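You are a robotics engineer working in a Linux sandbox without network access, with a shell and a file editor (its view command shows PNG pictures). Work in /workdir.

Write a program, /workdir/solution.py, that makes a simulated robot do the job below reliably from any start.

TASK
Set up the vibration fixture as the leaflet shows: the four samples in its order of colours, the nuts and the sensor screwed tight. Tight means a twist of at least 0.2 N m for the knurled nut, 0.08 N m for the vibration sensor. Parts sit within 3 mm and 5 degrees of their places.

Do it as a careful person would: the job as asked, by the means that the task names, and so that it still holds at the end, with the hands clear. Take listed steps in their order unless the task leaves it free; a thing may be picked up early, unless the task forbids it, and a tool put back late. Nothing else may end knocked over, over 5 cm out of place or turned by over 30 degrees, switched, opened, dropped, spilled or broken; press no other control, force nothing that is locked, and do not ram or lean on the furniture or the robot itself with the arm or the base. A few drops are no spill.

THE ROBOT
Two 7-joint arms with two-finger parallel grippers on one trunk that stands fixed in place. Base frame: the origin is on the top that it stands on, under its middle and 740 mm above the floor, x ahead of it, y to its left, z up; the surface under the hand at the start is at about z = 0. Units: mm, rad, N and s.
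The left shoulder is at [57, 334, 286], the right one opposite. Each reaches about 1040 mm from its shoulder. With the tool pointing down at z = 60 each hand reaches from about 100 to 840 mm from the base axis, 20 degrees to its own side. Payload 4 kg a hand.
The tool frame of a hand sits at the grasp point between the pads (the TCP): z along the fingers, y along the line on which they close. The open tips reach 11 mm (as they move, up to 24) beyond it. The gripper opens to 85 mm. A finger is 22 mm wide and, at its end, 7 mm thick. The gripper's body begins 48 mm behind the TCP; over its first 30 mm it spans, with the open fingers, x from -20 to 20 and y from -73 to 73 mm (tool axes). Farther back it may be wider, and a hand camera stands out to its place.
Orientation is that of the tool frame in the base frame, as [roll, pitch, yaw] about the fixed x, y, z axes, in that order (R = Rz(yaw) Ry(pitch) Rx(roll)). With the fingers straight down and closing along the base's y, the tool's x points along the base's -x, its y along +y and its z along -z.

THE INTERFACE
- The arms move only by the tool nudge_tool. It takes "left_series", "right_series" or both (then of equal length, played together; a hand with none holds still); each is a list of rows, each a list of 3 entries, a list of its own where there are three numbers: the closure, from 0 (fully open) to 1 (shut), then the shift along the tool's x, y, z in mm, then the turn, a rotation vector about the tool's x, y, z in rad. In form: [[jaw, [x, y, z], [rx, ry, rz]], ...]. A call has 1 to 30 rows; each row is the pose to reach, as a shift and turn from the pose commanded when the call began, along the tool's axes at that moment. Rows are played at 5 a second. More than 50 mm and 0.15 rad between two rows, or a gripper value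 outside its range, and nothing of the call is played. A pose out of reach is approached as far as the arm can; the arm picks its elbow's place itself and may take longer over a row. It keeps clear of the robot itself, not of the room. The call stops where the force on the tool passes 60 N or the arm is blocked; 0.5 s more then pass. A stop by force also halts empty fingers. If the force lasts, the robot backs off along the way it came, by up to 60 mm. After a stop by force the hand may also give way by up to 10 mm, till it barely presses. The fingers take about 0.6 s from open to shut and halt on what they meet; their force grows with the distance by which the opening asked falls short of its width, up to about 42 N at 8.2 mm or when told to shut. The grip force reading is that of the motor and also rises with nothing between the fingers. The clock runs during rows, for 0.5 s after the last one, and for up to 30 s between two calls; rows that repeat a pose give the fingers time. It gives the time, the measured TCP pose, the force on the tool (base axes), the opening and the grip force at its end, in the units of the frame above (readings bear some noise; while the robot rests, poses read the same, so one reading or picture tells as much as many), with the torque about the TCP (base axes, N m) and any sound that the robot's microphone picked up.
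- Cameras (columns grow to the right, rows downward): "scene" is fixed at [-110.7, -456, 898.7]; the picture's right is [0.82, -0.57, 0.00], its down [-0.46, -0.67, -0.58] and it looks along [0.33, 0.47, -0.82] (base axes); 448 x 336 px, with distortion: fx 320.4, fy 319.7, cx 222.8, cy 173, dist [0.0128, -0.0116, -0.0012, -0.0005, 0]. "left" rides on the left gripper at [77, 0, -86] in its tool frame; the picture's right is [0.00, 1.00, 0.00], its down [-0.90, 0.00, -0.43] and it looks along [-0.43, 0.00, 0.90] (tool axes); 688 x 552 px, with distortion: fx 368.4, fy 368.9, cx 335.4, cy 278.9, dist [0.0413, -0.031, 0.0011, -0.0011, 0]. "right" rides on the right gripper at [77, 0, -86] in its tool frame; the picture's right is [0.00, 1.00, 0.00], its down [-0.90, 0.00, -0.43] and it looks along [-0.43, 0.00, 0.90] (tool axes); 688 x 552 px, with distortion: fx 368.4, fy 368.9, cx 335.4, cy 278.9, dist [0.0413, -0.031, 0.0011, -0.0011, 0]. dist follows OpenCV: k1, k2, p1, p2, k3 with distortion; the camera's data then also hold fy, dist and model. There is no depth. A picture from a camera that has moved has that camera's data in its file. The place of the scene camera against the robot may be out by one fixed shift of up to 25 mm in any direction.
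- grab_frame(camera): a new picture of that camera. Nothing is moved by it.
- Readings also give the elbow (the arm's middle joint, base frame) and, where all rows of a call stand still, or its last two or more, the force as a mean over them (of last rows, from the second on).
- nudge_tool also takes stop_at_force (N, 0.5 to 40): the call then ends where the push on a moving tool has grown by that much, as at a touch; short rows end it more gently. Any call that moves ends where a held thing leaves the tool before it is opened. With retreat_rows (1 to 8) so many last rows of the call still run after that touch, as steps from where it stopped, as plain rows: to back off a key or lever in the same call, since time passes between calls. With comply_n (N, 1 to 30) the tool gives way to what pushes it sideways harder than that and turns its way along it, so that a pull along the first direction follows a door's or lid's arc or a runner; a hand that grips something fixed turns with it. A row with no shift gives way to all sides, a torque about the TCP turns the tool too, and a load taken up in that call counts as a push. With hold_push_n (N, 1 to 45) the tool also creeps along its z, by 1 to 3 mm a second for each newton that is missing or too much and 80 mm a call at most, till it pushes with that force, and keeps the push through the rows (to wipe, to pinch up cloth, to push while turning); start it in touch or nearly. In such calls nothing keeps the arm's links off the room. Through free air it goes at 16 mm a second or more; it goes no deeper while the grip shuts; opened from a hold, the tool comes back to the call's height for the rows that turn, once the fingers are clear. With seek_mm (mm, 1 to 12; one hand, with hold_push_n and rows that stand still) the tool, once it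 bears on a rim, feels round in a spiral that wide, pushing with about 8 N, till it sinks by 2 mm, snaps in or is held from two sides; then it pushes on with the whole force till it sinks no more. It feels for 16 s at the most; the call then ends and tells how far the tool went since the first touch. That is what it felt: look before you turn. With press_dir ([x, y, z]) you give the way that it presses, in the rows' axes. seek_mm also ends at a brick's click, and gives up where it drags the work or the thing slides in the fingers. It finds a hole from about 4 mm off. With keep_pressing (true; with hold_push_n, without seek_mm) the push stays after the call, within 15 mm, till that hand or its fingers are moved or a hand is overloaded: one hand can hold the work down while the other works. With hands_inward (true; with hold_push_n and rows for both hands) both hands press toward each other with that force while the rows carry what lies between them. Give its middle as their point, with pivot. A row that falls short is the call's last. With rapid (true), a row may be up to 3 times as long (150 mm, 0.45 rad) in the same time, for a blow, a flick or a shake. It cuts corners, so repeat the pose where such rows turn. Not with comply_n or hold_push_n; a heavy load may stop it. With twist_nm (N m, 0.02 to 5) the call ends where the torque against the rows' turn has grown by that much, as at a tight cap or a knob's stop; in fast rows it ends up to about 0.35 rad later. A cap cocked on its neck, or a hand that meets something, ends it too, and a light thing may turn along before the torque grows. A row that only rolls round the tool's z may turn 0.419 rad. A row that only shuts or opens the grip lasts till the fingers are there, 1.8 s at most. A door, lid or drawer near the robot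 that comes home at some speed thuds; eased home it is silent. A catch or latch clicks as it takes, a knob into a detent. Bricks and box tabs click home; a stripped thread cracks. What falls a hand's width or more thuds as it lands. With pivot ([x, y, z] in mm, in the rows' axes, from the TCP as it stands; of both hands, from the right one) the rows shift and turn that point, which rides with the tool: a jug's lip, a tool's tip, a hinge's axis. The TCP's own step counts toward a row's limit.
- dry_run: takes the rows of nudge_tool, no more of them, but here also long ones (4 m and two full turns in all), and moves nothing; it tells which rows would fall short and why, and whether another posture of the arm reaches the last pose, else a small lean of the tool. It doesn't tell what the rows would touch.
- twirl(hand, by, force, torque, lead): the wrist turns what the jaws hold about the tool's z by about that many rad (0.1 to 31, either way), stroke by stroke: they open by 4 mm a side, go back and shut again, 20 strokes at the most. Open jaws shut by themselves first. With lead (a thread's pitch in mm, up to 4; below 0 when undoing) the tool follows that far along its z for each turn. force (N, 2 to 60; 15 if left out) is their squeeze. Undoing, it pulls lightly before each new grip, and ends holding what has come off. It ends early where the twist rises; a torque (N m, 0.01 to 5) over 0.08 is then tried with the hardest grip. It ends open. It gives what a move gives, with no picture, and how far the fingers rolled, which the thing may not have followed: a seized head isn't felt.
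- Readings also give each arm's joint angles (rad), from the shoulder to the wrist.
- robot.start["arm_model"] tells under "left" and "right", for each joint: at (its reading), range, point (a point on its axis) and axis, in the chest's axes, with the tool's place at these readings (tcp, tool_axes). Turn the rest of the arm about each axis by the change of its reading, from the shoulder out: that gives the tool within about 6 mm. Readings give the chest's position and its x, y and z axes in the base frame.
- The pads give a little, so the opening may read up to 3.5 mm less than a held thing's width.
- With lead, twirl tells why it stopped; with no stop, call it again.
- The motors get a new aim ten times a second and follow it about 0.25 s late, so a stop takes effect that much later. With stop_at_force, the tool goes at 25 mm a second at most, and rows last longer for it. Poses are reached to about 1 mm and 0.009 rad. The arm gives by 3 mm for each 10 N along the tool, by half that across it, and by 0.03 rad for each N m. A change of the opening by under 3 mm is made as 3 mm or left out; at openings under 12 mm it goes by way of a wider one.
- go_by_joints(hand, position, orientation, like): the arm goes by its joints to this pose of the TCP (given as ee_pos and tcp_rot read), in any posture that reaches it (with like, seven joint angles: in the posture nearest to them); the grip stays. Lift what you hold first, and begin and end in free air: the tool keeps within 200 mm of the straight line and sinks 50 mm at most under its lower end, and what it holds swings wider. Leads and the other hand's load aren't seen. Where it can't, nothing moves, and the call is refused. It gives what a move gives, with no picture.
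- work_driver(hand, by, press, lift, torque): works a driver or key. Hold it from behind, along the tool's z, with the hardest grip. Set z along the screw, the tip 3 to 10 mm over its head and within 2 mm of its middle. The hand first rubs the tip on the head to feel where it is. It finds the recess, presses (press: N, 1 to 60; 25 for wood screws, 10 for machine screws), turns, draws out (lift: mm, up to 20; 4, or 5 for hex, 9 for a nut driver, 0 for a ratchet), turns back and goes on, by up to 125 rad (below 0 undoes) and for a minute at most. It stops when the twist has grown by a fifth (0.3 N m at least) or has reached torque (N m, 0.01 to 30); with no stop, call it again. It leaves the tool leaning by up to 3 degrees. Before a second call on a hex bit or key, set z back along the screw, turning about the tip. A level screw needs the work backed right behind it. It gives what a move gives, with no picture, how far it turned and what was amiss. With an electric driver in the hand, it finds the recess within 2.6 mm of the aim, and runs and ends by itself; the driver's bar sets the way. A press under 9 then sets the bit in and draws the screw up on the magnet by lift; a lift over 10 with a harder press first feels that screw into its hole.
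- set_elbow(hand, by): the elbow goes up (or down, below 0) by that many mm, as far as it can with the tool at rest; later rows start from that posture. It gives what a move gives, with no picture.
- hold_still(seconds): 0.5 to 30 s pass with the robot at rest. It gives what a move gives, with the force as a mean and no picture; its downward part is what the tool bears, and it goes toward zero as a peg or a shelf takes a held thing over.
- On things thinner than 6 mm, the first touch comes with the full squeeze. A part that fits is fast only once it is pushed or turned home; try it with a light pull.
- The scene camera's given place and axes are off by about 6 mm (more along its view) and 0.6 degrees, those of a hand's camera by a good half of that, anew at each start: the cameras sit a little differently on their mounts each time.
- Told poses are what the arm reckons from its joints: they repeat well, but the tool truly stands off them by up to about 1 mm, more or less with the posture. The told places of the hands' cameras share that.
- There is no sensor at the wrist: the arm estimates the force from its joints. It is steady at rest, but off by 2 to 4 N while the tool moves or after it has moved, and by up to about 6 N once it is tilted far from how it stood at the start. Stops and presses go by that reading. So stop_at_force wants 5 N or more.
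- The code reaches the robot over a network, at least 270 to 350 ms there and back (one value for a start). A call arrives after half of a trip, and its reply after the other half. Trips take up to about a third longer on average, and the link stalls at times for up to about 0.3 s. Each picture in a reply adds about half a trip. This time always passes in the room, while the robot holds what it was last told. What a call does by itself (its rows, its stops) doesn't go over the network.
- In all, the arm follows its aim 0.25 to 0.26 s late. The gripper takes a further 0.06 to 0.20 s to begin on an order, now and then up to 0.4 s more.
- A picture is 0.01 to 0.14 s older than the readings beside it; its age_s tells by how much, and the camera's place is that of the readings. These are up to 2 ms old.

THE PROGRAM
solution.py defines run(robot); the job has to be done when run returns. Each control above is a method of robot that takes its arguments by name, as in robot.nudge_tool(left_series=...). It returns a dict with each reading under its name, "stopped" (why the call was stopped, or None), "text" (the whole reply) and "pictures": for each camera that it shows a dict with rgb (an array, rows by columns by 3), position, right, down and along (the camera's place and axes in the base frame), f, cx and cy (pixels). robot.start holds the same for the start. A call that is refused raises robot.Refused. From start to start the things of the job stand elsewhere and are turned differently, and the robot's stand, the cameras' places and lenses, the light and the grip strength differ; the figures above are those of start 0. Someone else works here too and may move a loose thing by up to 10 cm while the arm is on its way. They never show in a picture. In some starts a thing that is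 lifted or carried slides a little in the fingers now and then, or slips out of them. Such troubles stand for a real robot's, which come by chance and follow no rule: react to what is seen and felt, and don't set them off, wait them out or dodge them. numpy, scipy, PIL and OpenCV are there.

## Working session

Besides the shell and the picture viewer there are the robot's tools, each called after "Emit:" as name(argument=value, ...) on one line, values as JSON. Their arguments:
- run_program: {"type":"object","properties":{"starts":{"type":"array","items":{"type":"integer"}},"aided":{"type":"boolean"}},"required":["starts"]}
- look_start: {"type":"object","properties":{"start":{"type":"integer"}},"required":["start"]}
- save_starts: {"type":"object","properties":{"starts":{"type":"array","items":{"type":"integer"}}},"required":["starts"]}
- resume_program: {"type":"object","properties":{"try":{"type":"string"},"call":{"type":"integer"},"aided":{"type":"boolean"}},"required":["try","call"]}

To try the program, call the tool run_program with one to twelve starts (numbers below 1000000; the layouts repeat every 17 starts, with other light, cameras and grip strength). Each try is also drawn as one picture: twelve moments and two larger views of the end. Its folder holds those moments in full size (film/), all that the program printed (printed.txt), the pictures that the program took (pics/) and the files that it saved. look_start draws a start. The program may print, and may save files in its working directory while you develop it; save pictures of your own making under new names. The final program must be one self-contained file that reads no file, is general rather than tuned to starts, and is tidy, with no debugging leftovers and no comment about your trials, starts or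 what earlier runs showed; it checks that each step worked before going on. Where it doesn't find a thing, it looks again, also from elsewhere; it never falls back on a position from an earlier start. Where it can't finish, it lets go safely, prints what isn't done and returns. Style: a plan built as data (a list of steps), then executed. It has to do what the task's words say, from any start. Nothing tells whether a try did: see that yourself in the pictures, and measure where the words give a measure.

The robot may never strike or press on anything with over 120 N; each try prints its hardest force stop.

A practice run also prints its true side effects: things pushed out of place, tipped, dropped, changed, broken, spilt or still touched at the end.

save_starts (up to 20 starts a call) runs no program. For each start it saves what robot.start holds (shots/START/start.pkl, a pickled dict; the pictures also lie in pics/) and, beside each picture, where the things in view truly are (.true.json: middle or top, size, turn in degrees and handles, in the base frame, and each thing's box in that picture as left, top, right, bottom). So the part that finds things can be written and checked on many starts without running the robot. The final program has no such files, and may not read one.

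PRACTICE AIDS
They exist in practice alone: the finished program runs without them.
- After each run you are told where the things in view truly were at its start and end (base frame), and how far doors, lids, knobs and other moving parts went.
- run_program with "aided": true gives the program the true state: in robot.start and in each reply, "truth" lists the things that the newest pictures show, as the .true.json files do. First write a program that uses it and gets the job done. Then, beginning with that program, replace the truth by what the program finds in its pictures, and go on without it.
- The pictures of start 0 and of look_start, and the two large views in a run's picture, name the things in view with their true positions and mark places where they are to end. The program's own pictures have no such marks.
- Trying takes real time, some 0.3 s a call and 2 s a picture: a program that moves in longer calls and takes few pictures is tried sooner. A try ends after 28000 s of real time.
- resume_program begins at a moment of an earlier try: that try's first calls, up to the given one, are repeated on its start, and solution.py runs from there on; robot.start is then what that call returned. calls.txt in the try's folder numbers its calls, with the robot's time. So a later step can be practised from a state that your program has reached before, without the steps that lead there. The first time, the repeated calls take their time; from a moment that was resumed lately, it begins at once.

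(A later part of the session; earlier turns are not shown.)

```bash
cd /workdir && ls -la . dev dev/src && wc -l dev/src/*.py && cat dev/build.sh dev/x_steps.py dev/hooks.py
```

```text
.:
total 112
drwxr-xr-x  7 agent agent  4096 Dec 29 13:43 .
drwxr-xr-x 22 root  root   4096 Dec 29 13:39 ..
drwxr-xr-x  3 agent agent  4096 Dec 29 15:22 dev
drwxr-xr-x  2 agent agent  4096 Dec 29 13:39 pics
drwxr-xr-x 22 agent agent  4096 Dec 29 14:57 runs
drwxr-xr-x 19 agent agent  4096 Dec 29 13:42 shots
-rw-r--r--  1 agent agent 85081 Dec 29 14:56 solution.py
drwxr-xr-x  3 agent agent  4096 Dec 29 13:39 start0

dev:
total 14300
drwxr-xr-x 3 agent agent    4096 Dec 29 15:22 .
drwxr-xr-x 7 agent agent    4096 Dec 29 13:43 ..
-rw-r--r-- 1 agent agent    1629 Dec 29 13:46 base.py
-rwxr-xr-x 1 agent agent     177 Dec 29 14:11 build.sh
-rw-r--r-- 1 agent agent     389 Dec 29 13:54 cal0.pkl
-rw-r--r-- 1 agent agent    2334 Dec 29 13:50 cal0.py
-rw-r--r-- 1 agent agent     425 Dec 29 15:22 ed.py
-rw-r--r-- 1 agent agent    1058 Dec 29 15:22 ev_plan.py
-rw-r--r-- 1 agent agent    1232 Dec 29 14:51 ev_spot.py
-rw-r--r-- 1 agent agent    1525 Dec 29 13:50 g0.py
-rw-r--r-- 1 agent agent    4882 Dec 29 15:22 hooks.py
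-rw-r--r-- 1 agent agent 2998844 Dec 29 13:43 lefts.png
-rw-r--r-- 1 agent agent    7254 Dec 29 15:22 lib.py
-rw-r--r-- 1 agent agent  681612 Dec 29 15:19 m1.png
-rw-r--r-- 1 agent agent 3810157 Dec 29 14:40 m2.png
-rw-r--r-- 1 agent agent 3172821 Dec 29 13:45 m3.png
-rw-r--r-- 1 agent agent     853 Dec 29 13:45 mont.py
-rw-r--r-- 1 agent agent     290 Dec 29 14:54 resume.py
-rw-r--r-- 1 agent agent 3871429 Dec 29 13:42 scenes.png
-rw-r--r-- 1 agent agent     179 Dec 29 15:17 sf.py
drwxr-xr-x 2 agent agent    4096 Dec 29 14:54 src
-rw-r--r-- 1 agent agent     889 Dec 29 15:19 t.py
-rw-r--r-- 1 agent agent     197 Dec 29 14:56 t2.py
-rw-r--r-- 1 agent agent     580 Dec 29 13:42 tab.py
-rw-r--r-- 1 agent agent     827 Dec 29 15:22 x_steps.py
-rw-r--r-- 1 agent agent    1264 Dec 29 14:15 x_survey.py

dev/src:
total 116
drwxr-xr-x 2 agent agent  4096 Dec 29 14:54 .
drwxr-xr-x 3 agent agent  4096 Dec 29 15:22 ..
-rw-r--r-- 1 agent agent  6453 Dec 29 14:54 a_geometry.py
-rw-r--r-- 1 agent agent  6560 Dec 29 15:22 b_body.py
-rw-r--r-- 1 agent agent  7760 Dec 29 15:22 c_shapes.py
-rw-r--r-- 1 agent agent 17773 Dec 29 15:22 d_vision.py
-rw-r--r-- 1 agent agent 11065 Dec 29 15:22 e_arm.py
-rw-r--r-- 1 agent agent  6056 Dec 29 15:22 f_parts.py
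-rw-r--r-- 1 agent agent 12928 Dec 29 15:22 g_cell.py
-rw-r--r-- 1 agent agent 12326 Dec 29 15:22 h_handling.py
-rw-r--r-- 1 agent agent 11478 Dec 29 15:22 i_job.py
  171 dev/src/a_geometry.py
  121 dev/src/b_body.py
  147 dev/src/c_shapes.py
  320 dev/src/d_vision.py
  230 dev/src/e_arm.py
  134 dev/src/f_parts.py
  246 dev/src/g_cell.py
  267 dev/src/h_handling.py
  250 dev/src/i_job.py
 1886 total
#!/bin/bash
# usage: build.sh [extra files]
cd /workdir; cat dev/src/*.py "$@" > solution.py; python3 -c "import ast;ast.parse(open('solution.py').read())" && wc -l solution.py
def run(robot):
    c=Cell(robot); CELL[0]=c
    try:
        if 'RESUME' in globals(): colours,steps,k0=load_state(c,pickle.loads(base64.b64decode(RESUME)))
        else:
            colours=get_bearings(c); steps=plan(colours); k0=0
            log('plate',p6(c.plate),[p6(a.mount) for a in c.arms.values()],colours)
            for p in c.parts: log('part',p.name,None if p.pose is None else origin(p.pose).round())
        for k,(action,seat) in list(enumerate(steps))[k0:globals().get('LAST',99)]:
            dump_state(c,colours,steps,k); TAG_[0]=f'{k} {seat.kind}'; log('=== STEP',k,seat.kind,'call',NCALL[0])
            carry_out(c,action,seat); save_pics()
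        dump_state(c,colours,steps,k+1)
    except Exception as e:
        log(traceback.format_exc()); print('FAIL',TAG_[0],repr(e))
    finally: save_pics()


import time,pickle,traceback,os,base64,zlib
np.set_printoptions(precision=2,suppress=True,linewidth=200)
LOG=open('log.txt','w'); T0=time.time(); PICS=[]; NCALL=[0]; TAG_=['']; FITS=[]; CELL=[None]
def log(*a): print(f'[{time.time()-T0:5.0f}]',*a,file=LOG,flush=True)
def p6(T): return f"{origin(T)} {np.degrees(turn_of(T))}"
_call=Cell.call
def _logged(s,control,**k):
    t=time.time(); NCALL[0]+=1; CELL[0]=s
    opts={a:b for a,b in k.items() if 'series' not in a and a not in('like','orientation')}; n=''.join(a[0]+str(len(b)) for a,b in k.items() if 'series' in a)
    try: r=_call(s,control,**k)
    except Trouble as e: log(NCALL[0],control,'REFUSED',e); raise
    h='left' if 'left_series' in k or k.get('hand')=='left' else 'right'
    if control=='grab_frame':
        p=dict(r['pictures'][k['camera']],hand=k['camera'],tag=TAG_[0],call=NCALL[0],truth=r.get('truth'),mount=s.arms[k['camera']].mount if k['camera'] in SIDE else None,reading={a:b for a,b in s.reading.items() if a not in('pictures','truth')})
        p['png']=cv2.imencode('.png',p.pop('rgb'))[1]; PICS.append(p)
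        log(NCALL[0],'PIC',len(PICS)-1,k['camera'])
    elif control=='dry_run':
        if 'fall short' in r['text']: log(NCALL[0],'dry',r['text'][:100])
    else:
        extra=' '.join(l for l in r['text'].split('\n') if not l.startswith(('left_','right_','chest','time_s')))[:420] if (r['stopped'] or control!='nudge_tool' or 'seek_mm' in k or 'sound' in r['text'] or 'heard' in r['text']) else ''
        extra=extra.replace("left joints allow a turn about the tool's z of",'').replace("right joints allow a turn about the tool's z of",'').replace('the commanded pose now lies on the row\'s line, as far along as the tool got','')
        log(NCALL[0],control[:5],n,opts or '',f"t={r['time_s']:.0f}",np.array(r[h+'_ee_pos']),'F',np.array(r[h+'_wrist_force']),'M',np.array(r[h+'_moment']),'w',r[h+'_grip_width'],extra.replace('\n',' '))
    return r
Cell.call=_logged
SHAPES={id(v):k for k,v in list(globals().items()) if isinstance(v,Shape)}
_fit=fit_edges
def fit_edges(views,shape,pose,spread,axes=np.eye(3),screens=()):
    r=_fit(views,shape,pose,spread,axes,screens)
    if len(views)==1 and TAG_[0] and getattr(views[0],'index',-1)==len(PICS)-1:
        name=SHAPES.get(id(shape),'sample'); d=r[0]@inv(pose)
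        FITS.append((len(PICS)-1,name,pose,r[0],r[1],spread,axes,list(map(tuple,screens))))
        log('    fit',name,axes.T@(origin(r[0])-origin(pose)),np.degrees(axes.T@turn_of(d)),f'{r[1]:.2f}')
    return r
_look=Arm.look
def _look2(s):
    v=_look(s); v.index=len(PICS)-1; return v
Arm.look=_look2
def wrap_log(name,show=lambda *a,**k:''):
    f=globals()[name]
    def g(*a,**k):
        log('>',name,show(*a,**k))
        try: return f(*a,**k)
        except Trouble as e: log('< TROUBLE',name,e); raise
    g.__name__=name; globals()[name]=g
wrap_log('take',lambda arm,part,grip:f'{arm.side} {part.name} {origin(part.pose).round()} grip {part.grips.index(grip)}')
wrap_log('put_down',lambda arm,pose:p6(pose))
wrap_log('line_up'); wrap_log('recover'); wrap_log('leave')
_m=Screwing.measure
def _m2(s):
    h=s.height; _m(s); log(f'  HEIGHT {h:.2f} -> {s.height:.2f} range {s.first:.1f} {s.last:.1f}')
Screwing.measure=_m2
_nm=next_move
def next_move(c,seat):
    t=time.process_time(); p,m=_nm(c,seat); log(f'  move cost {m.cost:.1f} stop {m.stop is not None} {time.process_time()-t:.0f}s'); return p,m
_s=Cell.search
def _s2(c,*a):
    L=c.lost(); _s(c,*a); log('  SEARCH',[(p.name,None if p.pose is None else origin(p.pose).round().tolist()) for p in L])
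Cell.search=_s2
_print=print
def print(*a): log('PRINT',*a); _print(*(str(x)[:110] for x in a))
def save_pics():
    c=CELL[0]
    pickle.dump(PICS,open('pics.pkl','wb')); pickle.dump(FITS,open('fits.pkl','wb')); pickle.dump(STATES,open('states.pkl','wb'))
    pickle.dump(dict(plate=c.plate,leaflet=c.leaflet,mounts={h:a.mount for h,a in c.arms.items()}),open('cell.pkl','wb'))
STATES={}
def dump_state(c,colours,steps,k):
    STATES[k]=dict(call=NCALL[0],k=k,colours=colours,plate=c.plate,leaflet=c.leaflet,holder=c.holder,
        arms={h:(a.mount,a.table_colour,a.closure) for h,a in c.arms.items()},
        parts=[(p.pose,p.last_seen,p.handled,p.fitted,p.seen_as is p.shape) for p in c.parts],
        seats=[None if s.part is None else c.parts.index(s.part) for _,s in steps])
def load_state(c,S):
    c.plate,c.leaflet,c.holder=S['plate'],S['leaflet'],S['holder']; NCALL[0]=S['call']
    c.working=next((a for a in c.arms.values() if not a.parked),None)
    for h,a in c.arms.items(): a.mount,a.table_colour,a.closure=S['arms'][h]
    for p,(p.pose,p.last_seen,p.handled,p.fitted,bare) in zip(c.parts,S['parts']):
        if bare: p.seen_as=p.shape
    steps=plan(S['colours'])
    for (_,s),i in zip(steps,S['seats']): s.part=None if i is None else c.parts[i]
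    return S['colours'],steps,S['k']
```

```bash
cd /workdir && cat dev/src/a_geometry.py dev/src/b_body.py dev/src/c_shapes.py
```

```text
"""Sets up the vibration fixture as its leaflet shows.

The hand cameras are calibrated on the hole pattern of the base plate, the parts are found by
fitting their shapes to the pictures, and the job is a list of steps (see `plan`) that are
carried out and checked one by one. Units: mm, rad, N. Poses are 4 x 4 matrices.
"""
import itertools
from collections import namedtuple
from contextlib import suppress
from dataclasses import dataclass, field
from functools import cached_property, partial

import cv2
import numpy as np
from numpy.linalg import inv, norm
from scipy.optimize import least_squares
from scipy.spatial import ConvexHull
from scipy.spatial.transform import Rotation

PI = np.pi
RANDOM = np.random.default_rng(0)


class Trouble(Exception):
    """Something did not work out; the step that met it may be tried again."""


class NoWay(Trouble):
    """An arm can't get to a pose."""


# ---------------------------------------------------------------------------------------------
# Geometry
# ---------------------------------------------------------------------------------------------

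def frame(position=(0, 0, 0), turn=(0, 0, 0)):
    """Pose, or stack of poses, from a position and a rotation vector."""
    position, turn = np.broadcast_arrays(np.asarray(position, float), np.asarray(turn, float))
    pose = np.tile(np.eye(4), position.shape[:-1] + (1, 1))
    pose[..., :3, :3] = Rotation.from_rotvec(np.array(turn)).as_matrix()
    pose[..., :3, 3] = position
    return pose


def shift(x=0, y=0, z=0):
    return frame((x, y, z))


def about(x=0, y=0, z=0):
    return frame(turn=(x, y, z))


def apply(pose, points):
    """Points (n, 3) carried by a pose or by each of a stack of poses."""
    return np.asarray(points) @ np.swapaxes(pose[..., :3, :3], -1, -2) + pose[..., None, :3, 3]


def origin(pose):
    return pose[..., :3, 3]


def turn_of(pose):
    return Rotation.from_matrix(pose[..., :3, :3]).as_rotvec()


def heading(pose):
    return np.arctan2(pose[1, 0], pose[0, 0])


def wrap(angle):
    return (angle + PI) % (2 * PI) - PI


def gap(first, second):
    """Distance and angle between two poses."""
    between = inv(first) @ second
    return norm(origin(between)), norm(turn_of(between))


def moved_to(pose, position):
    return shift(*(position - origin(pose))) @ pose


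def pointing_down(yaw=0, pitch=0, roll=0):
    """Tool orientation. At yaw 0 the camera is on the robot's side and looks ahead;
    a positive pitch swings the fingers away from the camera's side."""
    return about(z=yaw) @ about(y=-pitch) @ about(x=roll) @ about(y=PI)


def station(tool, near_yaw=0.0):
    """A tool pose as x, y, z, the turn about the vertical and two components of the lean from it."""
    axis = np.cross(tool[:3, 2], (0, 0, 1))
    lean = axis / max(norm(axis), 1e-9) * np.arccos(np.clip(-tool[2, 2], -1, 1))
    yaw = heading(frame(turn=-lean) @ tool @ about(y=PI))
    return np.r_[origin(tool), near_yaw + wrap(yaw - near_yaw), lean[:2]]


def through(stations, step=30.0, turn_step=0.12):
    """Evenly spaced tool poses from the first station (left out) through the others."""
    points = []
    for start, end in zip(stations, stations[1:]):
        way = end - start
        count = int(np.ceil(max(norm(way[:3]) / step, (abs(way[3]) + norm(way[4:])) / turn_step, 1e-6)))
        points += [start + way * row / count for row in range(1, count + 1)]
    points = np.array(points)
    return (frame(points[:, :3], np.c_[points[:, 4:], np.zeros(len(points))])
            @ frame(turn=points[:, 3:4] * (0, 0, 1)) @ about(y=PI))


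def glide(start, *goals, step=30.0):
    """Tool poses along straight lines from the start through the goals."""
    stations = [station(start)]
    for goal in goals:
        stations.append(station(goal, stations[-1][3]))
    return through(stations, step)


Box = namedtuple("Box", "pose half radius", defaults=(0.0,))
Box.__doc__ = "An obstacle: a box with these half sizes, grown all round by a radius."


def box(low, high, radius=0.0):
    low, high = np.array(low, float), np.array(high, float)
    return Box(frame((low + high) / 2), (high - low) / 2, radius)


def rod(start, end, radius):
    start, end = np.array(start, float), np.array(end, float)
    turn = Rotation.align_vectors([end - start], [(0, 0, 1)])[0].as_rotvec()
    return Box(frame((start + end) / 2, turn), np.array((0, 0, norm(end - start) / 2)), radius)


def placed(pose, boxes):
    return [Box(pose @ one.pose, one.half, one.radius) for one in boxes]


def clearance(centres, radii, boxes, enough=60.0):
    """Least distance, up to `enough`, from each set of balls (..., n, 3) to the boxes."""
    sets = centres.reshape(-1, *centres.shape[-2:])
    least = np.full(len(sets), enough)
    columns = np.ascontiguousarray(sets.transpose(2, 0, 1), np.float32)
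    low, high = (columns - radii).min(2).T, (columns + radii).max(2).T
    for one in boxes:
        axes, middle = one.pose[:3, :3], origin(one.pose)
        reach = np.abs(axes) @ one.half + one.radius + least[:, None]
        near = ((low < middle + reach) & (high > middle - reach)).all(1)
        if near.any():
            local = np.tensordot(axes.T.astype(np.float32), columns[:, near], 1)
            out = np.abs(local - (middle @ axes)[:, None, None]) - one.half[:, None, None]
            distance = np.sqrt((np.maximum(out, 0) ** 2).sum(0)) + np.minimum(out.max(0), 0)
            least[near] = np.minimum(least[near], (distance - radii).min(1) - one.radius)
    return least.reshape(centres.shape[:-2])


def hidden(eye, points, boxes, margin=0.0):
    """Which of the points have a box between them and the eye, or lie in one."""
    found = np.zeros(len(points), bool)
    rays = np.ascontiguousarray((points - eye).T)
    directions = rays / (np.sqrt((rays ** 2).sum(0)) + 1e-9)
    for one in boxes:
        half, towards = one.half + one.radius + margin, origin(one.pose) - eye
        slack = towards @ towards - half @ half
        near = np.flatnonzero(towards @ directions > (np.sqrt(slack) if slack > 0 else -np.inf))
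        if len(near):
            middle, way = towards @ one.pose[:3, :3], one.pose[:3, :3].T @ rays[:, near] + 1e-9
            low, high = (middle - half)[:, None] / way, (middle + half)[:, None] / way
            enter, leave = np.minimum(low, high).max(0), np.maximum(low, high).min(0)
            found[near] |= (enter < leave) & (enter < 1) & (leave > 0)
    return found


# ---------------------------------------------------------------------------------------------
# The robot's body
# ---------------------------------------------------------------------------------------------

SIDE = {"left": 1, "right": -1}
UPPER_ARM, FOREARM, WRIST_TO_TCP = 421.0, 314.0, 310.0
JOINT_LIMIT = np.array((3.054, 2.199, 3.054, 2.531, 3.054, 2.042, 3.054))
SWIVELS = np.radians(np.arange(-75, 76, 15))
FULL_OPENING = 85.0
CAMERA_AT = np.array((77.0, 0.0, -86.0))

MAST = [Box(shift(z=10), np.array((0, 0, 15.0)), 48), box((-85, -15, 92), (70, 15, 106), 14),
        rod((6, 0, 100), (-158, 0, 718), 22), rod((-150, 0, 790), (-90, 0, 810), 70)]


def shoulder(side):
    return np.array((60.0, 330.0 * SIDE[side], 286.0))


def column(side):
    """The fixed foot of an arm, and the shoulder that turns on it."""
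    x, y, z = shoulder(side)
    return [rod((x, y, 0), (x, y, z), 47), box((x - 62, y - 30, 0), (x, y + 30, 120)),
            rod((x, y, z - 45), (x, y, z), 62)]


def tip_reach(opening):
    """How far the finger tips stand out beyond the TCP."""
    return np.sqrt(57.15 ** 2 - (opening / 2 - 4.9) ** 2) - 32.6


def finger_boxes(opening):
    """The gripper as the hand camera sees it, in the tool frame."""
    tip, inner = tip_reach(opening), opening / 2
    one = [box((-11.7, inner - 0.3, tip - 38), (11.7, inner + 8, tip - 1.5)),
           box((-9, inner + 5, tip - 40), (9, inner + 15, tip - 8)),
           box((-14, inner + 2, tip - 58), (14, inner + 26, tip - 38)),
           box((-20, inner - 2, -80), (20, inner + 24, tip - 50)),
           box((-14, inner + 16, -90), (14, 78, tip - 48))]
    return one + placed(about(z=PI), one) + [box((-38, -42, -140), (38, 42, -74))]


def hand_balls(opening):
    """Centres and radii of balls that fill the hand up to the wrist, in the tool frame."""
    tip, inner = tip_reach(opening), opening / 2
    half = [(x, inner + 3.5, tip - back, 3.5) for x in (-7.5, -2.5, 2.5, 7.5) for back in (3.5, 9, 17, 26, 35)]
    half += [(x, inner + 8, tip - back, 5) for x in (-3, 3) for back in (16, 24, 32)]
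    half += [(0, inner + 13, tip - 47, 13), (0, inner + 17, tip - 62, 16), (0, 55, -72, 19), (0, 25, -68, 20),
             (55, 22, -155, 25)]
    balls = half + [(x, -y, z, radius) for x, y, z, radius in half]
    balls += [(82, 0, -98, 22), (58, 0, -115, 20), (0, 0, -WRIST_TO_TCP, 52)]
    balls += [(0, 0, z, 40) for z in (-105, -140, -180, -220, -265)]
    balls = np.array(balls, float)
    return balls[:, :3], balls[:, 3]


def euler_zyz(turns, sign):
    """The angles of three joints (roll, bend, roll) for these rotations, with the bend's sign given."""
    return (np.arctan2(sign * turns[..., 1, 2], sign * turns[..., 0, 2]),
            sign * np.arccos(np.clip(turns[..., 2, 2], -1, 1)),
            np.arctan2(sign * turns[..., 2, 1], -sign * turns[..., 2, 0]))


def postures(side, tools):
    """Joint angles (n, swivels, 7) and elbows for n tool poses, with the elbow up; and the wrists."""
    wrist = origin(tools) - WRIST_TO_TCP * tools[:, :3, 2]
    reach = wrist - shoulder(side)
    length = norm(reach, axis=1, keepdims=True)
    along = reach / length
    length = np.clip(length, UPPER_ARM - FOREARM + 1, UPPER_ARM + FOREARM - 1)
    across = np.cross(along, (0, 0, 1.0))
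    across /= norm(across, axis=1, keepdims=True) + 1e-9
    foot = (UPPER_ARM ** 2 - FOREARM ** 2 + length ** 2) / (2 * length)
    out = np.cos(SWIVELS)[:, None] * np.cross(across, along)[:, None] + np.sin(SWIVELS)[:, None] * across[:, None]
    upper = ((foot * along)[:, None] + np.sqrt(UPPER_ARM ** 2 - foot ** 2)[:, None] * out) / UPPER_ARM
    lower = ((length * along)[:, None] - UPPER_ARM * upper) / FOREARM
    hinge = np.cross(upper, lower)
    hinge /= norm(hinge, axis=-1, keepdims=True)
    upper_axes = np.stack((np.cross(hinge, upper), hinge, upper), -1)
    lower_axes = np.stack((np.cross(hinge, lower), hinge, lower), -1)
    in_wrist = np.swapaxes(lower_axes, -1, -2) @ (tools[:, None, :3, :3] * (-1, -1, 1))
    ahead, aside = (upper[..., :2] * along[:, None, :2]).sum(-1), (upper * across[:, None]).sum(-1)
    first = euler_zyz(upper_axes, np.where(ahead > -0.5 * np.abs(aside), 1, -1))
    last = euler_zyz(in_wrist, np.where(in_wrist[..., 0, 2] > -0.6 * np.abs(in_wrist[..., 1, 2]), 1, -1))
    bend = np.arccos(np.clip((upper * lower).sum(-1), -1, 1))
    sign = SIDE[side]
    joints = np.stack((*first, bend, *last), -1) * (-sign, 1, sign, 1, sign, 1, sign)
    return joints, shoulder(side) + UPPER_ARM * upper, wrist


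def rated_postures(side, tools, robot, room):
    """The strain of each posture for each tool pose (inf if it can't be taken), and the postures.
    The arm picks its elbow's place with no regard to the room, so all likely places must clear it."""
    joints, elbow, wrist = postures(side, tools)
    share = np.linspace(0, 1, 6)[:, None]
    upper = shoulder(side) + share[1:] * (elbow - shoulder(side))[..., None, :]
    lower = elbow[..., None, :] + share[1:] * (wrist[:, None] - elbow)[..., None, :]
    links = np.concatenate((upper, lower), -2)
    free = np.minimum(clearance(links, 48.0, robot), clearance(links[:, 2:-2:2], 60.0, room).min(1, keepdims=True))
    spare = (JOINT_LIMIT - np.abs(joints)) / (1, 1, 1, 0.3, 1, 0.6, 1.5)
    lean = joints[:, len(SWIVELS) // 2, 1:2]
    bearing = np.abs(np.arctan2(*(wrist - shoulder(side)).T[1::-1]))[:, None]
    shortfalls = (8 * (np.maximum(0.6 - spare, 0) ** 2).sum(-1), 0.6 * SWIVELS ** 2, (1 - free / 60) ** 2,
                  6 * (0.4 - joints[..., 5]).clip(0, 0.4), 6 * (0.7 - joints[..., 3]).clip(0),
                  10 * (0.25 - lean).clip(0), 3 * (bearing - 1.7).clip(0))
    barred = ((spare.min(-1) < 0.08) | (free < 0) | (joints[..., 3] < 0.3) | (elbow[..., 2] < 380)
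              | (lean < -0.1) | (bearing > 2.4))
    return np.where(barred, np.inf, sum(shortfalls)), joints


def strain_along(strain, joints, first_roll):
    """The least strain with which the arm follows a way without its last joint passing its stop.
    Each pose that it can't take counts 1000; the last one counts much, as the arm is to work there."""
    neighbours = np.abs(SWIVELS - SWIVELS[:, None]) < 0.3
    total, roll = np.zeros(len(SWIVELS)), np.full(len(SWIVELS), first_roll)
    for cost, next_roll in zip(np.where(np.isinf(strain), 1000, strain), joints[..., 6]):
        total = cost + np.where(neighbours & (np.abs(next_roll[:, None] - roll) < 4.5), total, np.inf).min(1)
        roll = next_roll
    return (total + 12 * (cost - cost.min()).clip(max=10)).min()


# ---------------------------------------------------------------------------------------------
# The shapes of the things
# ---------------------------------------------------------------------------------------------

class Solid:
    """A convex piece of a thing, and the material that it looks like (None if that can't be relied on)."""

    def __init__(self, points, look):
        self.points, self.look = np.array(points, float), look
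        self.hull = ConvexHull(self.points)
        self.planes = np.unique(self.hull.equations.round(6), axis=0)

    def depth(self, points):
        return -(points @ self.planes[:, :3].T + self.planes[:, 3]).max(1)

    def hides(self, eye, points):
        start = self.planes[:, :3] @ eye + self.planes[:, 3] + 0.1
        rate = (points - eye) @ self.planes[:, :3].T + 1e-12
        crossing = -start / rate
        enter = np.where(rate < 0, crossing, 0).max(1)
        return enter < np.where(rate > 0, crossing, 1).min(1).clip(max=1)

    def coloured(self, pose, eye):
        """The corners of the faces that show the material. Bright metal mirrors the table,
        save for the faces that mirror what is above."""
        points = apply(pose, self.points)
        if self.look != "steel":
            return points
        normals, ray = self.hull.equations[:, :3] @ pose[:3, :3].T, points.mean(0) - eye
        facing = normals @ ray
        return points[np.unique(self.hull.simplices[(facing < 0) & (ray[2] > 2 * facing * normals[:, 2])])]

    def edges(self, spacing):
        """Rows of: a point on an edge, the edge's direction, and the normals of its two faces."""
        rows = []
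        for face, (corners, neighbours) in enumerate(zip(self.hull.simplices, self.hull.neighbors)):
            for opposite, other in enumerate(neighbours):
                first, second = self.hull.equations[[face, other], :3]
                if other > face and first @ second < 0.9999:
                    start, end = self.points[np.delete(corners, opposite)]
                    count = max(1, round(norm(end - start) / spacing))
                    rows += [np.r_[start + (end - start) * (k + 0.5) / count, (end - start) / norm(end - start),
                                   first, second] for k in range(count)]
        return np.array(rows)


def cuboid(low, high, look):
    return Solid(list(itertools.product(*zip(low, high))), look)


def turned(profile, look, sides=32, at=np.eye(4)):
    """A round or many-sided piece about z, from pairs of corner radius and height."""
    angles = (np.arange(sides) + 0.5) * 2 * PI / sides
    return Solid(apply(at, [(r * np.cos(a), r * np.sin(a), z) for r, z in profile for a in angles]), look)


class Shape:
    """A thing made of convex pieces. Holes are rims (x, y, z, radius, +1 on top or -1 below)."""

    def __init__(self, solids, holes=(), spacing=2.5):
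        self.solids = solids
        angles = np.arange(20) * PI / 10
        circle = np.c_[np.cos(angles), np.sin(angles), 0 * angles]
        self.rims = [((x, y, z) + radius * circle, np.array((0, 0, facing))) for x, y, z, radius, facing in holes]
        self.boxes = [box(solid.points.min(0), solid.points.max(0)) for solid in solids]
        self.corners = np.vstack([solid.points for solid in solids])
        self.radius = norm(self.corners, axis=1).max()
        edges = []
        for solid in solids:
            rows = solid.edges(spacing)
            for other in solids:
                if other is not solid:
                    rows = rows[other.depth(rows[:, :3]) < -0.05]
            edges.append(rows)
        for rim, facing in self.rims:
            edges.append(np.c_[rim, np.roll(circle, 5, 0), 0 * rim + facing, 0 * rim])
        self.edges = np.vstack(edges)
        cells = (self.edges[:, :3] // 7).astype(int)
        self.skin = self.edges[np.unique(cells, axis=0, return_index=True)[1], :3]

    def outline(self, eye):
        """Points and directions of the edges that show from the eye, in the shape's own frame."""
        points, directions, first, second = np.hsplit(self.edges, 4)
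        faces = [((eye - points) * normal).sum(1) > 0 for normal in (first, second)]
        shown = (faces[0] != faces[1]) | (faces[0] & ((first * second).sum(1) < 0.85))
        points, directions = points[shown], directions[shown]
        free = ~np.any([solid.hides(eye, points) for solid in self.solids], axis=0)
        return points[free], directions[free]


STUD_U, STUD_V, STUD_TOP = 32.0, 96.0, 54.0
VEES = (63.0, 21.0, -21.0, -63.0)
PLATE_TOP = 18.0
BLOCK_AT, SLOT_AT = (-86.0, 45.0), (-90.0, -50.0)
STUDS = [(u, v) for u in (STUD_U, -STUD_U) for v in (STUD_V, -STUD_V)]
PLATE_DOTS = np.array([(u, v, 0.0) for u in (0, -58) for v in range(-100, 101, 25)])
LENGTHWISE = about(y=PI / 2)


def plate_shape():
    """Its origin is on the top face between the studs; x points to the back, y to the left."""
    (block_u, block_v), (slot_u, slot_v) = BLOCK_AT, SLOT_AT
    stud = ((4, 0), (4, STUD_TOP - 1.5), (3.2, STUD_TOP))
    return Shape([cuboid((-106, -120, -PLATE_TOP), (56, 120, 0), "grey"),
                  cuboid((slot_u - 4.8, slot_v - 28.7, 0), (slot_u + 4.8, slot_v + 28.7, 15), "black")]
                 + [turned(stud, "grey", 16, shift(u, v)) for u, v in STUDS]
                 + [turned(((3, 0), (3, 12)), "grey", 16, shift(block_u, block_v + v)) for v in (-14, 14)],
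                 [(u, v, 0, 1.7, 1) for u, v, _ in PLATE_DOTS])


def saddle_shape():
    marks = (108, *VEES, -108)
    solids = [cuboid((-108, -11, -10), (108, 11, 0), "black")]
    for high, low in zip(marks, marks[1:]):
        top = (low + 10 * (low > -108), high - 10 * (high < 108))
        solids.append(Solid([(x, y, z) for y in (-11, 11) for z, span in ((0, (low, high)), (10, top)) for x in span],
                            "black"))
    return Shape(solids, [(x, 0, 10 * up, 4.4, up) for x in (-STUD_V, STUD_V) for up in (1, -1)], 3.0)


def sample_shape(colour):
    return Shape([turned(((14.6, -13.5), (14.6, 13.5)), colour, 8, LENGTHWISE)]
                 + [turned(((9, 13.5 * end), (9, 45 * end)), "grey", at=LENGTHWISE) for end in (1, -1)]
                 + [turned(((7.5, 45 * end), (4, 57 * end)), colour, at=LENGTHWISE) for end in (1, -1)])


PLATE, SADDLE = plate_shape(), saddle_shape()
BAR = Shape([cuboid((-108, -11, -6), (108, 11, 6), "gold")],
            [(x, 0, 6 * up, 4.4, up) for x in (-STUD_V, STUD_V) for up in (1, -1)], 3.0)
NUT = Shape([turned(((12.9, -2.6), (12.2, 7.5)), "steel"), turned(((7.5, -7.5), (7.5, -2.6)), None, 16)],
            [(0, 0, 7.5 * up, 4.0, up) for up in (1, -1)], 2.0)
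BLOCK = Shape([cuboid((-23, -12, -10), (23, 12, 10), "blue"), turned(((2.5, 10), (2.5, 17)), None, 16)],
              [(x, 0, 10 * up, 3.3, up) for x in (-14, 14) for up in (1, -1)], 2.0)
SENSOR = Shape([turned(((11, -13), (11, -4)), "steel", 6), turned(((9, -4), (9, 12.5)), "steel"),
                turned(((3, 12.5), (3, 19.5)), "gold", 16)], [(0, 0, -13, 3.0, -1)], 1.5)
TAG = Shape([cuboid((-25, -1.5, -22.5), (25, 1.5, 22.5), "yellow")], spacing=2.0)
HOLDER = Shape([cuboid((-34, -18, -30.5), (34, 18, -22.5), None), cuboid((-28.7, -4.8, -22.5), (28.7, 4.8, -7.5), None)])
TAG_IN_HOLDER = Shape([cuboid((-25, -1.5, -7.5), (25, 1.5, 22.5), "yellow"), *HOLDER.solids])

# The leaflet's origin is the middle of its lower edge; x points away from the reader.
LEANING = about(y=PI / 6)
LEAFLET = Shape([Solid(apply(LEANING, list(itertools.product((0, 2), (-210, 210), (0, 306)))), "white")], spacing=8.0)
LEAFLET_STAND = placed(LEANING, [box((0, -210, 0), (4, 210, 306), 2)]) + [
    box((0, -210, 0), (195, 210, 3)), box((80, -210, 0), (190, 210, 130)), box((140, -210, 0), (170, 210, 240))]
PANEL_AT, PANEL_SCALE = (-102.0, 60.0), 0.42
```

```bash
cd /workdir && cat dev/src/e_arm.py dev/src/f_parts.py
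```

```text
# ---------------------------------------------------------------------------------------------
# Moving the arms
# ---------------------------------------------------------------------------------------------

SIGHT_LINE = np.array((-np.sin(0.28), 0, np.cos(0.28)))
HIGH = 410.0


class Arm:
    """One arm with its gripper and camera."""

    def __init__(self, cell, side):
        self.cell, self.side = cell, side
        self.closure = 0.0
        self.mount, self.table_colour = np.eye(4), None
        self.load = self.grip = self.hold = None
        self.aim = self.tool
        self.rest = shift(290, 720 * SIDE[side], HIGH) @ pointing_down(2.0 * SIDE[side])

    def read(self, name):
        return np.array(self.cell.reading[f"{self.side}_{name}"])

    @property
    def tool(self):
        return frame(self.read("ee_pos"), Rotation.from_euler("xyz", self.read("tcp_rot")).as_rotvec())

    @property
    def opening(self):
        return float(self.read("grip_width"))

    @property
    def other(self):
        return self.cell.arms["right" if self.side == "left" else "left"]

    def links(self, at_rest=False):
        """The moving links as obstacles: as they stand, or as they would at rest."""
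        tool = self.rest if at_rest else self.tool
        elbow = postures(self.side, tool[None])[1][0, len(SWIVELS) // 2] if at_rest else self.read("elbow")
        wrist, palm, tips = apply(tool, [(0, 0, -WRIST_TO_TCP), (0, 0, -120), (0, 0, -50)])
        return [rod(shoulder(self.side), elbow, 55), rod(elbow, wrist, 50), rod(wrist, palm, 50), rod(palm, tips, 90)]

    def robot_around(self, at_rest=True):
        """The parts of the robot that this arm's hand has to keep clear of."""
        return MAST + column("left") + column("right") + self.other.links(at_rest)

    def postures(self, tools, at_rest=True):
        robot = MAST[2:] + column(self.other.side) + self.other.links(at_rest)
        return rated_postures(self.side, tools, robot, self.cell.walls())

    def strain(self, tools):
        return self.postures(tools)[0].min(1)

    def balls(self):
        """The hand and what it holds, as balls in the tool frame."""
        centres, radii = hand_balls(min(self.opening, FULL_OPENING))
        if self.load is None:
            return centres, radii
        points = apply(self.hold, self.load.shape.skin)
        return np.vstack((centres, points)), np.r_[radii, np.full(len(points), 3.0)]

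    # Rows

    def rows(self, poses):
        relative = inv(self.aim) @ poses
        rows, previous = [], np.zeros(3)
        for offset, turn in zip(origin(relative), turn_of(relative)):
            other_way = turn * (1 - 2 * PI / max(norm(turn), 1e-9))
            previous = min(turn, other_way, key=lambda choice: norm(choice - previous))
            rows.append([self.closure, offset.tolist(), previous.tolist()])
        return {f"{self.side}_series": rows}

    def reaches(self, poses):
        picked = np.unique(np.linspace(len(poses) - 1, 0, 30).round().astype(int))
        return "would fall short" not in self.cell.call("dry_run", **self.rows(poses[picked]))["text"]

    def play(self, poses, **options):
        """Plays the poses and tells whether a touch or a twist that was asked for has ended them.
        Rows count from the commanded pose, `aim`, which the readings only correct little by little."""
        for first in range(0, len(poses), 22):
            piece = poses[first:first + 22]
            reply = self.cell.call("nudge_tool", **self.rows(piece), **options)
            stopped, miss = reply["stopped"] or "", inv(piece[-1]) @ self.tool
            short = "out of reach" in reply["text"]
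            self.aim = self.tool if stopped or short else piece[-1] @ frame(0.3 * origin(miss), 0.3 * turn_of(miss))
            if "as much as was asked" in stopped:
                return True
            if stopped:
                raise Trouble(f"the {self.side} arm {stopped}")
            if short and norm(origin(miss)) > 3:
                raise NoWay(f"the {self.side} arm fell short")
        return False

    def line(self, *goals, step=30.0, **options):
        return self.play(glide(self.aim, *goals, step=step), **options)

    def skill(self, control, **arguments):
        reply = self.cell.call(control, hand=self.side, **arguments)
        self.aim = self.tool
        return reply

    def set_opening(self, opening):
        self.closure = float(np.clip(1 - opening / FULL_OPENING, 0, 1))
        self.play(np.array([self.aim] * 2))

    def ease_elbow(self):
        """Raises the elbow if it has sunk to one side without need."""
        (strain,), _ = self.postures(self.tool[None], at_rest=False)
        wanted = postures(self.side, self.tool[None])[1][0, strain.argmin()]
        if np.isfinite(strain.min()) and wanted[2] > self.read("elbow")[2] + 30:
            with suppress(Trouble):
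                self.skill("set_elbow", by=float(wanted[2] - self.read("elbow")[2]))

    def roll_to(self, tools):
        """How far the last joint has to turn for each of these poses."""
        return np.abs(postures(self.side, tools)[0][:, len(SWIVELS) // 2, 6] - self.read("joint angles")[6])

    # Routes

    def route_choices(self, goal):
        """Lists of stations to the goal: direct, over the top, and then by random detours."""
        start = station(self.tool)
        short = station(goal, start[3])
        ends = [short, short - (0, 0, 0, np.copysign(2 * PI, short[3] - start[3]), 0, 0)]
        top = max(start[2], short[2])
        heights = [top] + [height for height in (150, 200, 270, 350, HIGH) if height > top + 20]

        def over(end, height, detour=None):
            rise, fall = np.r_[start[:2], height, start[3:]], np.r_[end[:2], height, end[3:]]
            middle = [] if detour is None else [np.r_[detour, height, (start[3:] + end[3:]) / 2]]
            return [start, rise, *middle, fall, end]

        yield [[start, end] for end in ends] + [over(end, height) for end in ends for height in heights]
        yield [over(end, height, (x, y)) for end in ends for height in heights[:4]
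               for x, y in ((250, 0), (380, 0), (430, 250), (430, -250))]
        for spread in (1, 1, 2, 2, 3, 3):
            detours = []
            for end in ends * 20:
                shares = np.sort(RANDOM.random((2, 1)), axis=0)
                scatter = RANDOM.normal(0, spread, (2, 6)) * (70, 70, 50, 0.3, 0.12, 0.12) + (30, 0, 60, 0, 0, 0)
                detours.append([start, *(start + shares * (end - start) + scatter), end])
            yield detours

    def routes(self, goal):
        """Clear ways to the goal, the easiest first."""
        centres, radii = self.balls()
        things = self.cell.obstacles() + self.robot_around(at_rest=False)
        ends = apply(np.array([self.tool, goal]), centres)
        room_wanted = min(20.0, clearance(ends, radii, things).min() - 2)
        height_wanted = min(60.0, (ends[..., 2] - radii).min() - 2)
        for choices in self.route_choices(goal):
            rated = []
            for stations in choices:
                poses = through(stations, 30.0 if self.load else 45.0)
                balls = apply(through(stations, 15.0), centres)
                if (balls[..., 2] - radii).min() < height_wanted:
                    continue
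                strain = strain_along(*self.postures(poses, at_rest=False), self.read("joint angles")[6])
                if strain < 5000 and clearance(balls, radii, things).min() >= room_wanted:
                    rated.append((len(poses) + 2 * (strain % 1000) + 30 * (strain // 1000), poses))
            yield from (poses for _, poses in sorted(rated, key=lambda pair: pair[0])[:3])

    def follow_route(self, goal, onward):
        self.ease_elbow()
        for poses in itertools.islice(self.routes(goal), 8):
            if self.reaches(np.concatenate((poses, glide(goal, *onward))) if onward else poses):
                self.play(poses)
                self.ease_elbow()
                return True
        return False

    def swing_to(self, goal):
        """Goes by the joints, high above everything, into the easiest posture for this pose."""
        (strain,), (joints,) = self.postures(goal[None], at_rest=False)
        self.skill("go_by_joints", position=origin(goal).tolist(), like=joints[strain.argmin()].tolist(),
                   orientation=Rotation.from_matrix(goal[:3, :3]).as_euler("xyz").tolist())

    def travel(self, goal, *onward):
        """Brings the tool to the goal, in a posture from which it reaches the onward poses too."""
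        if goal is not self.rest:
            self.other.park()
            self.cell.working = self
        if self.follow_route(goal, onward):
            return
        if origin(self.tool)[2] < HIGH - 40:
            above = moved_to(pointing_down(station(self.tool)[3]), (450, 150 * SIDE[self.side], HIGH))
            if not any(self.follow_route(way, ()) for way in (shift(z=HIGH - origin(self.tool)[2]) @ self.tool, above)):
                raise NoWay(f"the {self.side} hand finds no way up")
        self.swing_to(shift(470, 180 * SIDE[self.side], HIGH + 20) @ pointing_down(1.7 * SIDE[self.side]))
        if not self.follow_route(goal, onward):
            raise NoWay(f"the {self.side} hand finds no way to {origin(goal).round()}")

    def rise(self, height):
        """Straight up, as far as the arm can."""
        with suppress(NoWay):
            if origin(self.tool)[2] < height:
                self.line(shift(z=height - origin(self.aim)[2]) @ self.aim)

    @property
    def parked(self):
        return gap(self.tool, self.rest)[0] < 20

    def park(self):
        if not self.parked:
            self.travel(self.rest)

    # Looking

    def view_choices(self, point, distance, along):
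        """Tool poses from which the camera sees the point, best along the given line, and their costs."""
        turns = np.array([pointing_down(yaw, pitch, roll) for yaw in np.arange(12) * PI / 6
                          for pitch in (-0.55, -0.28, 0, 0.3, 0.6) for roll in (-0.4, 0, 0.4)])
        sight = turns[:, :3, :3] @ SIGHT_LINE
        eyes = point - distance * sight
        tools = frame(eyes - turns[:, :3, :3] @ CAMERA_AT) @ turns
        centres, radii = self.balls()
        balls = apply(tools, centres)
        around = self.robot_around()
        cost = self.strain(tools) + 6 * (1 - sight @ along) + 3 * (1 + turns[:, 2, 2])
        cost += 0.3 * self.roll_to(tools)
        for corner in ((0, 0, 0), (25, 25, 0), (25, -25, 0), (-25, 25, 0), (-25, -25, 0)):
            cost += 2.0 * hidden(point + corner + (0, 0, 5), eyes, around + self.cell.screens())
        cost[clearance(balls, radii, around + self.cell.obstacles()) < 20] = np.inf
        cost[(balls[..., 2] - radii).min(1) < 45] = np.inf
        return tools, cost

    def look(self):
        picture = self.cell.call("grab_frame", camera=self.side)["pictures"][self.side]
        return View(picture, self, self.tool, self.opening, self.robot_around(at_rest=False) + self.links()[:2])


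# ---------------------------------------------------------------------------------------------
# The parts
# ---------------------------------------------------------------------------------------------

@dataclass(eq=False)
class Grip:
    hold: np.ndarray            # the part's pose in the tool frame
    width: float
    cost: float
    fits: bool                  # the other grips serve only to turn the part or bring it to a better place


@dataclass(eq=False)
class Part:
    name: str
    shape: Shape
    look: str                   # the material that gives it away
    rests: list                 # the ways in which it can lie on the table, the usual one first
    likes: np.ndarray           # the turns that leave it the same
    grips: list
    seen_as: Shape = None       # its shape together with what it stands in
    pose: np.ndarray = None     # None while it is lost or in a hand
    last_seen: np.ndarray = None
    doubtful: bool = False
    handled: bool = False       # if so, it may have come to lie in any way
    fitted: bool = False
    failed: list = field(default_factory=list)      # the tool poses in which it could not be taken

    def __post_init__(self):
        self.seen_as = self.seen_as or self.shape

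    def boxes(self):
        return placed(self.pose, self.seen_as.boxes)

    def lose(self):
        self.pose, self.last_seen, self.fitted = None, origin(self.pose), False

    def turns(self, rest):
        """Turns about the vertical, close enough to find the part, till it looks the same again."""
        upright = sum((rest @ like @ inv(rest))[2, 2] > 0.99 for like in self.likes)
        radius = norm(apply(rest, self.shape.corners)[:, :2], axis=1).max()
        return np.arange(0, 2 * PI / upright, min(10 / radius, 0.5))


def lying(shape, *turns):
    return [shift(z=-apply(turn, shape.corners)[:, 2].min()) @ turn for turn in turns]


def round_about(count, axis=(0, 0, 1)):
    return frame(turn=np.arange(count)[:, None] * 2 * PI / count * np.array(axis))


def both(first, second):
    return (first[:, None] @ second).reshape(-1, 4, 4)


def from_above(width, floor, pitches, at=0.0, turn=np.eye(4), cost=0.0, fits=False, roll=0.0):
    """Grips across y on the part, turned so, with the finger tips at x = `at` and down to z = `floor`."""
    tips = [about(x=roll) @ shift(at + 5 * np.sin(pitch), 0, floor + 11 * abs(np.sin(pitch))) @ pointing_down(0, pitch)
            for pitch in pitches]
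    return [Grip(shift(z=tip_reach(width)) @ inv(tip) @ turn, width, cost + pitch ** 2 + 3 * abs(roll), fits)
            for tip, pitch in zip(tips, pitches)]


ASIDE = about(z=PI / 2)
SLANTS = (-0.8, -0.55, -0.3, 0.3, 0.55, 0.8)


def beam_grips(floor):
    """With the hand leaning a little, its camera sees the hole at the near end."""
    return (from_above(22, floor, [-0.25], fits=True) + from_above(22, floor, [-0.45], cost=1, fits=True)
            + from_above(22, floor, (-0.7, 0, 0.3, 0.6))
            + [grip for at in (-42, 42) for grip in from_above(22, floor, (-0.4, 0, 0.4), at, cost=2)])


def saddle():
    rests = lying(SADDLE, about(), about(x=PI / 2), about(x=PI))
    return Part("saddle", SADDLE, "black", rests, round_about(2), beam_grips(-7))


def bar():
    rests = lying(BAR, about(), about(x=PI / 2))
    return Part("bar", BAR, "gold", rests, both(round_about(2), round_about(2, (1, 0, 0))), beam_grips(-4))


def sample(colour):
    shape = sample_shape(colour)
    grips = from_above(27, -6.5, (-0.25, 0, 0.25), fits=True) + from_above(27, -10, (-0.8, -0.5, 0.5, 0.8))
    for end, roll in itertools.product((1, -1), (0, -0.4, 0.4)):
        grips += from_above(18, -6, (-0.3 * end, 0, 0.4 * end), 32 * end, cost=2, roll=roll)
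        grips += from_above(18, -8, (-0.6 * end, -0.9 * end), 42 * end, cost=2, roll=roll)
    return Part(f"{colour} sample", shape, colour, lying(shape, about()),
                both(round_about(2), round_about(8, (1, 0, 0))), grips)


def nut():
    grips = from_above(25.8, -4, [0], fits=True) + from_above(25.8, -5.5, SLANTS)
    grips += from_above(25.8, -5, (-0.8, 0, 0.8), turn=about(x=PI), cost=1)
    return Part("nut", NUT, "steel", lying(NUT, about(), about(x=PI), LENGTHWISE), round_about(24), grips)


def block():
    steep = (*SLANTS, -1.0, -1.15)
    grips = (from_above(24, -4, (-0.25, 0), fits=True) + from_above(46, -5, (-0.25, 0), turn=ASIDE, cost=1, fits=True)
             + from_above(24, -7.5, steep) + from_above(46, -7.5, steep, turn=ASIDE))
    return Part("block", BLOCK, "blue", lying(BLOCK, about(), about(x=PI / 2), LENGTHWISE), round_about(2), grips)


def sensor():
    """It is stood up in a slanted grip from the connector's end, and screwed on in a grip along its axis."""
    grips = from_above(18, -3, [0], fits=True)
    for camera_side in round_about(2):
        for lean in (0.6, PI / 4, PI / 2 - 0.6):
            height = 11 * np.sin(lean) - 7.7
            tips = shift(-height / np.tan(lean), 0, height) @ pointing_down(0, -lean) @ camera_side
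            grips.append(Grip(shift(z=tip_reach(18)) @ inv(tips) @ LENGTHWISE, 18, 0.0, False))
        turn = camera_side @ shift(-8.5) @ LENGTHWISE
        grips += from_above(18, -6, (-0.3, 0, 0.3), turn=turn)
        grips += from_above(32.5, -7, (0, *SLANTS), turn=camera_side @ ASIDE @ shift(-3.25) @ LENGTHWISE, cost=2)
        grips += from_above(22, -7, SLANTS, turn=camera_side @ shift(3) @ LENGTHWISE, cost=3)
    return Part("sensor", SENSOR, "steel", lying(SENSOR, LENGTHWISE, about()), round_about(6), grips)


def tag():
    grips = from_above(3, 2, (-0.25, 0), fits=True) + from_above(3, -2, (-0.8, -0.5, 0.3, 0.6), cost=1, fits=True)
    return Part("tag", TAG, "yellow", [shift(z=30.5), *lying(TAG, about(x=PI / 2))], round_about(2), grips, TAG_IN_HOLDER)


def all_parts():
    """In the order in which they are told apart: the plainest to see first."""
    return [*map(sample, ("red", "green", "blue")), bar(), bar(), saddle(), saddle(), sample("white"), block(), tag(),
            nut(), nut(), nut(), nut(), sensor()]
```

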